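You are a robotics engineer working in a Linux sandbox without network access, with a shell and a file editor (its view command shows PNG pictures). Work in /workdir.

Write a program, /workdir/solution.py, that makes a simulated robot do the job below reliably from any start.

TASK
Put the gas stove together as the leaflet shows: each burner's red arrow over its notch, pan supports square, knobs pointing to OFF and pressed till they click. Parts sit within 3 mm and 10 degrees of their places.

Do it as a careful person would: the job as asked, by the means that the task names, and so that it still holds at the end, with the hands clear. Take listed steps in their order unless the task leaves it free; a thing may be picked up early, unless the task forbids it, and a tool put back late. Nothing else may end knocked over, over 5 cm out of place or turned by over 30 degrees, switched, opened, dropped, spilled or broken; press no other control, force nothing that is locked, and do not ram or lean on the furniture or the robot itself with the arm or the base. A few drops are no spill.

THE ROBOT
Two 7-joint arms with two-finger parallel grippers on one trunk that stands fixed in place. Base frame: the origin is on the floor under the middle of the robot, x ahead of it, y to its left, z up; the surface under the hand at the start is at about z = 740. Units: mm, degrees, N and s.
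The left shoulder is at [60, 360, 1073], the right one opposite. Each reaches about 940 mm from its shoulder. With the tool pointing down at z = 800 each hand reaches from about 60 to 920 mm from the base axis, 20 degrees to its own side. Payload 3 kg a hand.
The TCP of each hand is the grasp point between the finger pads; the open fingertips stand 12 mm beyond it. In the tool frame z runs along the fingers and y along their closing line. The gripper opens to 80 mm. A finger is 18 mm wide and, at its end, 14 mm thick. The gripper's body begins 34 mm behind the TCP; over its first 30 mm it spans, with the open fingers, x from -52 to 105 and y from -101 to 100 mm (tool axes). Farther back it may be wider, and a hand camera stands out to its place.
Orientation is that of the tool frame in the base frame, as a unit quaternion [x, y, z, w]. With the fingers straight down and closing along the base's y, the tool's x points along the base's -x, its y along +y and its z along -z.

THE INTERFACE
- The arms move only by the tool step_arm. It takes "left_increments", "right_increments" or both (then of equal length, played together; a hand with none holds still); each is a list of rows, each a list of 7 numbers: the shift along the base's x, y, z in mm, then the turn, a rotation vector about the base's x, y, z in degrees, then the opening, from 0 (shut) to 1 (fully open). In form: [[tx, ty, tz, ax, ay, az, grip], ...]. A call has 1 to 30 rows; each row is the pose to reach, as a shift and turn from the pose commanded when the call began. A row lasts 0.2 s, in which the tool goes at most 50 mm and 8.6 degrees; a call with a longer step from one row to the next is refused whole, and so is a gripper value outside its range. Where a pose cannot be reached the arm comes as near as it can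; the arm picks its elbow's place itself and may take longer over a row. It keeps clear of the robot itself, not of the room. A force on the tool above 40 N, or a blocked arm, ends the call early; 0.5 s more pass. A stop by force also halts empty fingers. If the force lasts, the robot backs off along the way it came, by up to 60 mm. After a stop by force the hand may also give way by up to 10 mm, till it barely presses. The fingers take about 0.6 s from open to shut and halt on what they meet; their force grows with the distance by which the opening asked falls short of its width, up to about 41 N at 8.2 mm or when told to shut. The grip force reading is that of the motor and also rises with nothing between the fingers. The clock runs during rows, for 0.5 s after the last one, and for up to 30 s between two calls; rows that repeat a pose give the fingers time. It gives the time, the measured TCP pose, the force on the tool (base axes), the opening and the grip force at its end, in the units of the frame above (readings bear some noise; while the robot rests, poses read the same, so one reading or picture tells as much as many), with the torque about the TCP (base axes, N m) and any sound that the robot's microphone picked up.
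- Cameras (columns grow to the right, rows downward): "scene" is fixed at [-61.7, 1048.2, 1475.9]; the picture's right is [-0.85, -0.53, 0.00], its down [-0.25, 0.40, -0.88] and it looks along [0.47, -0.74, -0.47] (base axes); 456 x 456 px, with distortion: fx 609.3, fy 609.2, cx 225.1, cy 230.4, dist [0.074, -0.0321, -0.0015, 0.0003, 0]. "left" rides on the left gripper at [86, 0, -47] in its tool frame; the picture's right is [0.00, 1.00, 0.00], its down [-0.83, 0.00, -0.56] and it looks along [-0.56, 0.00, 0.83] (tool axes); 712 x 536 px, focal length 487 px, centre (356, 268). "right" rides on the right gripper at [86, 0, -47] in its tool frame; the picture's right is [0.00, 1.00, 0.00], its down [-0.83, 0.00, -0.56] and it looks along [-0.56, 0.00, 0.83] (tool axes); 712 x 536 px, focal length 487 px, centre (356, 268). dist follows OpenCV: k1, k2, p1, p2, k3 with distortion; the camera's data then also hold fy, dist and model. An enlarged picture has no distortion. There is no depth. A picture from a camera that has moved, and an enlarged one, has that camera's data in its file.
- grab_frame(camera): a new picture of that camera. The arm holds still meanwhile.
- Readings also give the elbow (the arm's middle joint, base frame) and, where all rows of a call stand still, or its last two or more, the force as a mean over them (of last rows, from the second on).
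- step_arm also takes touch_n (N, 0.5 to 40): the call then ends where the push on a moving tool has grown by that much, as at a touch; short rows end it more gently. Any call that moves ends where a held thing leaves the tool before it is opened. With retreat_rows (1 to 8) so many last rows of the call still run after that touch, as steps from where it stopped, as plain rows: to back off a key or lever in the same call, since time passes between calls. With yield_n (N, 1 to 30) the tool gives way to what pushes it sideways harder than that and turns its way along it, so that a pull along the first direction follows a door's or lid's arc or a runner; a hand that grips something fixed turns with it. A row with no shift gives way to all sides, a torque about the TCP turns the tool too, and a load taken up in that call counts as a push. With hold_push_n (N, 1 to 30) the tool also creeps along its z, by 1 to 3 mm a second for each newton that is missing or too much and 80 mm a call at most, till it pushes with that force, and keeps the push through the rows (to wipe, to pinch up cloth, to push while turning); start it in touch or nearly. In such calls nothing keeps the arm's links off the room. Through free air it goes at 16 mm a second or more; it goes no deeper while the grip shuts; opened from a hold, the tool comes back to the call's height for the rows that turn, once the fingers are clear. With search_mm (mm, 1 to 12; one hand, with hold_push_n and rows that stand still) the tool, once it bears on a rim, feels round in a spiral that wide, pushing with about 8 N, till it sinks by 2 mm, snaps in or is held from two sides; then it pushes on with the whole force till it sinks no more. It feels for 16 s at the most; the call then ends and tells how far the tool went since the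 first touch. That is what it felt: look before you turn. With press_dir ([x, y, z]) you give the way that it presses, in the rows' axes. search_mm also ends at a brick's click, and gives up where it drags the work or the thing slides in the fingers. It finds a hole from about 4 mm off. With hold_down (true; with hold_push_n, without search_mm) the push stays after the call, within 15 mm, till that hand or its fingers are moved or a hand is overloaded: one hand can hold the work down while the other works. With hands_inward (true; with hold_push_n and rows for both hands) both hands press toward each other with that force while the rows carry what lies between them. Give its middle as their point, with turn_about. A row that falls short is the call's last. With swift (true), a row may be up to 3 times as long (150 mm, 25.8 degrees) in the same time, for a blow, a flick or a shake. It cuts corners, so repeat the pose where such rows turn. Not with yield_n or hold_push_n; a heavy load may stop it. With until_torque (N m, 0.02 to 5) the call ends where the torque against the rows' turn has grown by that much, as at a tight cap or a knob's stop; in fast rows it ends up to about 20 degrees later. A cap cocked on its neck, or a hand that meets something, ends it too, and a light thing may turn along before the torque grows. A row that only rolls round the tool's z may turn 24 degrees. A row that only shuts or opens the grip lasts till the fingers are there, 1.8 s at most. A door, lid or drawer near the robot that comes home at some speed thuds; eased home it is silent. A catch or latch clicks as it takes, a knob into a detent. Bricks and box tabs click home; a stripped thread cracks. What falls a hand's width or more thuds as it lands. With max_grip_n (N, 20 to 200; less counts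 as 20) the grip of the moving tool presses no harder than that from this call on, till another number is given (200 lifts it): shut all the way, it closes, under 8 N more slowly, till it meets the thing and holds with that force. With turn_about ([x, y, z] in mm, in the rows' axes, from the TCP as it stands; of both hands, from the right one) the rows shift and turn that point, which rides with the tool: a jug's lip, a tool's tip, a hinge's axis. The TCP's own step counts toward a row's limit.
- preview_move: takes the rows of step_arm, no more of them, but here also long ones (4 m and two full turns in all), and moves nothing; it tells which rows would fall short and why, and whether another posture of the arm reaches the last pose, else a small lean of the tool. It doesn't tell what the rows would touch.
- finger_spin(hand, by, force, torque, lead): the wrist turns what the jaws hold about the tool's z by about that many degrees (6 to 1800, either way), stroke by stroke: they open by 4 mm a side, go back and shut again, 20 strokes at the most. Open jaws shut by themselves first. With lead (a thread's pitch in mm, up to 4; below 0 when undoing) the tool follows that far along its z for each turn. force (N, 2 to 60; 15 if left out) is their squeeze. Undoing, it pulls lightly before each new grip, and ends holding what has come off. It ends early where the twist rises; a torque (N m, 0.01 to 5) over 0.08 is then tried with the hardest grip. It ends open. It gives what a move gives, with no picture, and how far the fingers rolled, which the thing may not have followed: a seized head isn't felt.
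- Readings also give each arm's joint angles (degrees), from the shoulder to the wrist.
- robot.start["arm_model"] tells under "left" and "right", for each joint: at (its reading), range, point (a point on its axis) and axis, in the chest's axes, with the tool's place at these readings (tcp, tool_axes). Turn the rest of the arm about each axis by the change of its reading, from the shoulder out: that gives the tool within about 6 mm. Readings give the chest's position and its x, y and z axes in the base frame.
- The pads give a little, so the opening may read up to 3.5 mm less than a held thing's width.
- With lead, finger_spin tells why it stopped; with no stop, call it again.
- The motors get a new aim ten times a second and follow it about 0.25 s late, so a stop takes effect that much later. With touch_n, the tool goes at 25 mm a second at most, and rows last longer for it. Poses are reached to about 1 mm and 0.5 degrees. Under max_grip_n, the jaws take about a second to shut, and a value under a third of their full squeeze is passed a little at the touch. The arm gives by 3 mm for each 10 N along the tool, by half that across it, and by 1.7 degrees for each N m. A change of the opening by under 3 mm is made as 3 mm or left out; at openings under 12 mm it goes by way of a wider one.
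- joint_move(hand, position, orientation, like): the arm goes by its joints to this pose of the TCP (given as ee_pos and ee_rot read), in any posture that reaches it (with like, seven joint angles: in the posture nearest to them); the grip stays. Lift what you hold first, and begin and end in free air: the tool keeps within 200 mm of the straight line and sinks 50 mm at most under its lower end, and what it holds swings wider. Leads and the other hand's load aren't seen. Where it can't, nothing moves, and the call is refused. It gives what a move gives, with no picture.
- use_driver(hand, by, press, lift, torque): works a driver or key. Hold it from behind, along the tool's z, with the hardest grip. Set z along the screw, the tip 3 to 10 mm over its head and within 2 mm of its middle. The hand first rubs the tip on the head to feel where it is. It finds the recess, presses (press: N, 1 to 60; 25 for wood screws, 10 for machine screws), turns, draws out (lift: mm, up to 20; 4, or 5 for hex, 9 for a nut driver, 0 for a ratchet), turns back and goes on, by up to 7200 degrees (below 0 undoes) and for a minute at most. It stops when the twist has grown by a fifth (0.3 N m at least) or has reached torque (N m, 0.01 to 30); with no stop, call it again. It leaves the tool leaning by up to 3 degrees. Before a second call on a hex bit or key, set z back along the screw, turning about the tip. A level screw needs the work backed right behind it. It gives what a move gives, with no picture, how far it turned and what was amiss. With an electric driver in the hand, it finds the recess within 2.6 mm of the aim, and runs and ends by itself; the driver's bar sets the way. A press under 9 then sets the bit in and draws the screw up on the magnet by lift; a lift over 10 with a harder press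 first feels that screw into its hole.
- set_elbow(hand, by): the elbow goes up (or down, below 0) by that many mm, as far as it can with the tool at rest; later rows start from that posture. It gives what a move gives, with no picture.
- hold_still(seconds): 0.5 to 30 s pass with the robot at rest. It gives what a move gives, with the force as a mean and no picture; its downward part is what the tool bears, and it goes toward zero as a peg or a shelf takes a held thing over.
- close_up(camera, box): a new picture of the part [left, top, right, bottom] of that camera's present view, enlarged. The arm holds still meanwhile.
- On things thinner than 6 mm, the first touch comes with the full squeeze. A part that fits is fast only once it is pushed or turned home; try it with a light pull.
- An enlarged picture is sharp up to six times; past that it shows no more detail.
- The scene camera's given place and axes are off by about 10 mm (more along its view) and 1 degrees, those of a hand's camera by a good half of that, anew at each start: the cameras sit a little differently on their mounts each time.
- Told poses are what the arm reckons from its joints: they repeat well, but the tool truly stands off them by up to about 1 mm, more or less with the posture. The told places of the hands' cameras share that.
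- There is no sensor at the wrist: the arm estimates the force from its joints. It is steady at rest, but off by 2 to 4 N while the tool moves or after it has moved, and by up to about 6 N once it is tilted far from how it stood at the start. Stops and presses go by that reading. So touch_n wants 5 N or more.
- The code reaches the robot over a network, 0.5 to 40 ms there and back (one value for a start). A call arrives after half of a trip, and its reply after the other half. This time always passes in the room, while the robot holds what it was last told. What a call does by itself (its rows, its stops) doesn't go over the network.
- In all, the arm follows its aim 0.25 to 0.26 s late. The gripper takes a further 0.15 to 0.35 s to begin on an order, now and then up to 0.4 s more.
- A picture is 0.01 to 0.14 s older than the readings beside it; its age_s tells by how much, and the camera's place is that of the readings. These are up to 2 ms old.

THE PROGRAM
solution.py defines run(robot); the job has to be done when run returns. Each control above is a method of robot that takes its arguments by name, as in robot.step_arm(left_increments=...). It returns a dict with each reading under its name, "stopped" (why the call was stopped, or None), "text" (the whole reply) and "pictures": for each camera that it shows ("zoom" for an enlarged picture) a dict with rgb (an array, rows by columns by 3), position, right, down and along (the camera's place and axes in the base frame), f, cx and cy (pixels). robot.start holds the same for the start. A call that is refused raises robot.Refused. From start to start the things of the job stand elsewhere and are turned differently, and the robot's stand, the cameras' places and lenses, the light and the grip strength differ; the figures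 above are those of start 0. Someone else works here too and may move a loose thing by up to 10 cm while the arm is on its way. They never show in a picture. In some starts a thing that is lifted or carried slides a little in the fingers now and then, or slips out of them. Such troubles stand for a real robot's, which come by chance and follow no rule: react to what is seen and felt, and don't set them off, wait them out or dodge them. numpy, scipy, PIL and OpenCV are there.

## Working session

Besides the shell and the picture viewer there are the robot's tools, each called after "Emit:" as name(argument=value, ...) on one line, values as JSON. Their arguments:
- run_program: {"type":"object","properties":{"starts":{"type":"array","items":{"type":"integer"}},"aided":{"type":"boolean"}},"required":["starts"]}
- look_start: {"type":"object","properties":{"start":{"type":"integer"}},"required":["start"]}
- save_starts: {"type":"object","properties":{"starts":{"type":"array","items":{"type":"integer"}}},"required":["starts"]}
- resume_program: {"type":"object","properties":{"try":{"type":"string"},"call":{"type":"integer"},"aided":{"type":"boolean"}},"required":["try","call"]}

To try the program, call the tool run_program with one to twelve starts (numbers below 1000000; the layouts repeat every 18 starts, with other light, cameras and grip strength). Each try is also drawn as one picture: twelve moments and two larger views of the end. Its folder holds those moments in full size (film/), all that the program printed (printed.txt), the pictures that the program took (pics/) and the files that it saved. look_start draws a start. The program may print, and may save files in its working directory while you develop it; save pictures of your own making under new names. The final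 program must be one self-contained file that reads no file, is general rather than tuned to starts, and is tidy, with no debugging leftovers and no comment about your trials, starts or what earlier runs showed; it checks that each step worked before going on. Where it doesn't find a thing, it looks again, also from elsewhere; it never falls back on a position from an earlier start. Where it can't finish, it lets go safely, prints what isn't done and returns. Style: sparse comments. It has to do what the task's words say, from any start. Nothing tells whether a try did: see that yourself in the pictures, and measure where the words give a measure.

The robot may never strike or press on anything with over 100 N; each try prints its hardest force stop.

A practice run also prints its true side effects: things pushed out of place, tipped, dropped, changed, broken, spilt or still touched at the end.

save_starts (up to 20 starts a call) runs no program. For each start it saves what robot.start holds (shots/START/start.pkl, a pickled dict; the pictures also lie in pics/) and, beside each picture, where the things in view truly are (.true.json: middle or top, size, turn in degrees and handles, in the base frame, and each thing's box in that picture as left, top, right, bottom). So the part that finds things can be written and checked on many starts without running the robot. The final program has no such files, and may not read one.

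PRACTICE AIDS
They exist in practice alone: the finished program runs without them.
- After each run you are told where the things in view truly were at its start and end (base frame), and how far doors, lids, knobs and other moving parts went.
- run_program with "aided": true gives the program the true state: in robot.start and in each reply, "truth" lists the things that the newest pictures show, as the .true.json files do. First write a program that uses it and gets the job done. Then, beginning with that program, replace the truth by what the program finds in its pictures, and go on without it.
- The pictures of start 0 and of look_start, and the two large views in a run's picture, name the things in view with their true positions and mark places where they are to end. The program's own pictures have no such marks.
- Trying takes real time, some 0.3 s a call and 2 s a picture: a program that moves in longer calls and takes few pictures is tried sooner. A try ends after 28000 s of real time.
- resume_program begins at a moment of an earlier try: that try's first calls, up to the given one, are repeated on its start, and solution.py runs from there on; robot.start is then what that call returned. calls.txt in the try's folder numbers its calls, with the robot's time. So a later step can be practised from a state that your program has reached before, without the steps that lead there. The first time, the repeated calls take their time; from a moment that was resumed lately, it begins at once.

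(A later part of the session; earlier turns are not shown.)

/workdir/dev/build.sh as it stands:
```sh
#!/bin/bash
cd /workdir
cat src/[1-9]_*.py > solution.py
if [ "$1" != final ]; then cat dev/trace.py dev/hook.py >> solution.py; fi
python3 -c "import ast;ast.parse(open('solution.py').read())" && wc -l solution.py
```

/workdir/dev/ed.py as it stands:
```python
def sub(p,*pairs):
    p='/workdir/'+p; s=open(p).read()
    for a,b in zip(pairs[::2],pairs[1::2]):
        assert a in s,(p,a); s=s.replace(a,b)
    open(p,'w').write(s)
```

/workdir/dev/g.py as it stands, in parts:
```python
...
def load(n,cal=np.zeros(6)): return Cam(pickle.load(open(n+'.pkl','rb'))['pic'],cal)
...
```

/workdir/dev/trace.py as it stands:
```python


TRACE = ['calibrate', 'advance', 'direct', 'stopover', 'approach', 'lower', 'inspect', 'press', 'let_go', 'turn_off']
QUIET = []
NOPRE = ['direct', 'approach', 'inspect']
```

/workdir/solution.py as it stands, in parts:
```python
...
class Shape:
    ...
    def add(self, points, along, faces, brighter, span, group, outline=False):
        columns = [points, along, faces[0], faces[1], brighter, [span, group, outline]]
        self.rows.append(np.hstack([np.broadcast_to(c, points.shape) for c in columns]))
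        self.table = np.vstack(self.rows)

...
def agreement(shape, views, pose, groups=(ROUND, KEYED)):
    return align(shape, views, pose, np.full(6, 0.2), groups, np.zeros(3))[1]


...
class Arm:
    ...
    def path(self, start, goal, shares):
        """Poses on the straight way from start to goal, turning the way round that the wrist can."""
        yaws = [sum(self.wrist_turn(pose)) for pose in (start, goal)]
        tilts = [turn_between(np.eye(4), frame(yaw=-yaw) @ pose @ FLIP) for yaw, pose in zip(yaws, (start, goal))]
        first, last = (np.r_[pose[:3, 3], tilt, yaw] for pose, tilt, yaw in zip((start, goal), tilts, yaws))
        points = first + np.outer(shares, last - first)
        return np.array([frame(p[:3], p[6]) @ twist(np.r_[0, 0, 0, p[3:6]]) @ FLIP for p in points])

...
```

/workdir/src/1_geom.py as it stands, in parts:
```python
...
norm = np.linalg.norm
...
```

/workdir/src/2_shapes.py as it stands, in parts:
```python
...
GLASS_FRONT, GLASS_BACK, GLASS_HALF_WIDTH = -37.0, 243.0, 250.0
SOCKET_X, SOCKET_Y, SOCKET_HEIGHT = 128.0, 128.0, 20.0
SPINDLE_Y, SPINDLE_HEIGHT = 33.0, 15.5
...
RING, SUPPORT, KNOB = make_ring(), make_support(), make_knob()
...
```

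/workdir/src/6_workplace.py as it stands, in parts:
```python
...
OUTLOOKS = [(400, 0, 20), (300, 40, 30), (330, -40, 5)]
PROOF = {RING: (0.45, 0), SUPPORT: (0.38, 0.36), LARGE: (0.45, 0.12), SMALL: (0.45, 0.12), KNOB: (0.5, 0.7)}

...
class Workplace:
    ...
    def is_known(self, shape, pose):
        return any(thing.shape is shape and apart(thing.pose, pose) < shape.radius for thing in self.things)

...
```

Emit:
run_program(starts=[1,3,10,12], aided=true)

```text
start 1: the program ran to its end; ended at 627 s after 499 calls; force stops 0; side effects: none; picture: runs/032_start1/film.png
truly, at the start (base frame, mm): burner drip ring middle [525.0, 309.0, 746.0], turned -37.0 degrees; large brass burner middle [422.0, 55.0, 754.0], turned -11.0 degrees; pan support middle [782.0, 279.0, 765.0], turned 140.0 degrees; burner drip ring middle [508.0, -593.0, 746.0], turned 124.0 degrees; small brass burner middle [415.0, -329.0, 754.0], turned 65.0 degrees; pan support middle [777.0, -509.0, 765.0], turned -146.0 degrees; gas knob middle [399.0, -224.0, 752.0], turned 22.0 degrees; gas knob middle [439.0, -64.0, 752.0], turned -32.0 degrees; gas stove middle [652.0, -100.0, 784.0], turned -90.0 degrees
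truly, at the end (base frame, mm): burner drip ring middle [674.0, 27.0, 814.0], turned -38.0 degrees; large brass burner middle [673.0, 29.0, 830.0], turned -91.0 degrees; pan support middle [674.0, 28.0, 836.0], turned 180.0 degrees; burner drip ring middle [673.0, -229.0, 814.0], turned 125.0 degrees; small brass burner middle [673.0, -229.0, 830.0], turned -90.0 degrees; pan support middle [672.0, -228.0, 836.0], turned -180.0 degrees; gas knob middle [545.0, -67.0, 822.0], turned -90.0 degrees; gas knob middle [545.0, -133.0, 822.0], turned -90.0 degrees; gas stove middle [652.0, -100.0, 784.0], turned -90.0 degrees
pan support: dropped for a test
pan support: dropped for a test

start 3: the program ran to its end; ended at 707 s after 568 calls; force stops 0; side effects: none; picture: runs/032_start3/film.png
truly, at the start (base frame, mm): burner drip ring middle [572.0, 285.0, 746.0], turned 123.0 degrees; large brass burner middle [497.0, 61.0, 754.0], turned -161.0 degrees; pan support middle [864.0, 332.0, 765.0], turned 76.0 degrees; burner drip ring middle [590.0, -600.0, 746.0], turned 89.0 degrees; small brass burner middle [467.0, -257.0, 754.0], turned 167.0 degrees; pan support middle [845.0, -483.0, 765.0], turned -133.0 degrees; gas knob middle [550.0, -133.0, 752.0], turned 173.0 degrees; gas knob middle [559.0, -225.0, 752.0], turned -8.0 degrees; gas stove middle [752.0, -100.0, 784.0], turned -90.0 degrees
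truly, at the end (base frame, mm): burner drip ring middle [772.0, 28.0, 814.0], turned 123.0 degrees; large brass burner middle [774.0, 28.0, 830.0], turned -90.0 degrees; pan support middle [773.0, 28.0, 836.0], turned 90.0 degrees; burner drip ring middle [772.0, -227.0, 814.0], turned 90.0 degrees; small brass burner middle [773.0, -229.0, 830.0], turned -90.0 degrees; pan support middle [773.0, -229.0, 836.0], turned -90.0 degrees; gas knob middle [645.0, -67.0, 822.0], turned -90.0 degrees; gas knob middle [645.0, -133.0, 822.0], turned -89.0 degrees; gas stove middle [752.0, -100.0, 784.0], turned -90.0 degrees
pan support: dropped for a test
pan support: dropped for a test

start 10: the program ran to its end; ended at 771 s after 588 calls; force stops 0; side effects: none; picture: runs/032_start10/film.png
truly, at the start (base frame, mm): burner drip ring middle [495.0, 322.0, 746.0], turned -134.0 degrees; large brass burner middle [392.0, 49.0, 754.0], turned 47.0 degrees; pan support middle [727.0, 225.0, 765.0], turned -14.0 degrees; burner drip ring middle [465.0, -542.0, 746.0], turned -103.0 degrees; small brass burner middle [429.0, -360.0, 754.0], turned -143.0 degrees; pan support middle [687.0, -531.0, 765.0], turned -79.0 degrees; gas knob middle [418.0, -46.0, 752.0], turned -87.0 degrees; gas knob middle [459.0, -268.0, 752.0], turned -126.0 degrees; gas stove middle [652.0, -150.0, 784.0], turned -90.0 degrees
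truly, at the end (base frame, mm): burner drip ring middle [674.0, -22.0, 814.0], turned 134.0 degrees; large brass burner middle [673.0, -23.0, 830.0], turned -90.0 degrees; pan support middle [672.0, -22.0, 836.0], turned -1.0 degrees; burner drip ring middle [673.0, -278.0, 814.0], turned -100.0 degrees; small brass burner middle [674.0, -278.0, 830.0], turned -90.0 degrees; pan support middle [673.0, -279.0, 836.0], turned -90.0 degrees; gas knob middle [545.0, -117.0, 822.0], turned -89.0 degrees; gas knob middle [545.0, -183.0, 822.0], turned -89.0 degrees; gas stove middle [652.0, -150.0, 784.0], turned -90.0 degrees
pan support: dropped for a test
pan support: dropped for a test

start 12: the program ran to its end; ended at 727 s after 581 calls; force stops 0; side effects: none; picture: runs/032_start12/film.png
truly, at the start (base frame, mm): burner drip ring middle [489.0, 191.0, 746.0], turned 97.0 degrees; large brass burner middle [488.0, -20.0, 754.0], turned -61.0 degrees; pan support middle [711.0, 220.0, 765.0], turned 52.0 degrees; burner drip ring middle [567.0, -631.0, 746.0], turned -119.0 degrees; small brass burner middle [474.0, -414.0, 754.0], turned -130.0 degrees; pan support middle [788.0, -597.0, 765.0], turned -104.0 degrees; gas knob middle [501.0, -122.0, 752.0], turned -103.0 degrees; gas knob middle [515.0, -212.0, 752.0], turned -55.0 degrees; gas stove middle [702.0, -200.0, 784.0], turned -90.0 degrees
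truly, at the end (base frame, mm): burner drip ring middle [723.0, -74.0, 814.0], turned 90.0 degrees; large brass burner middle [723.0, -71.0, 830.0], turned -90.0 degrees; pan support middle [724.0, -72.0, 836.0], turned 90.0 degrees; burner drip ring middle [722.0, -329.0, 814.0], turned -120.0 degrees; small brass burner middle [723.0, -329.0, 830.0], turned -90.0 degrees; pan support middle [723.0, -329.0, 836.0], turned -89.0 degrees; gas knob middle [595.0, -167.0, 822.0], turned -91.0 degrees; gas knob middle [595.0, -233.0, 822.0], turned -90.0 degrees; gas stove middle [702.0, -200.0, 784.0], turned -90.0 degrees
pan support: dropped for a test
pan support: dropped for a test
```

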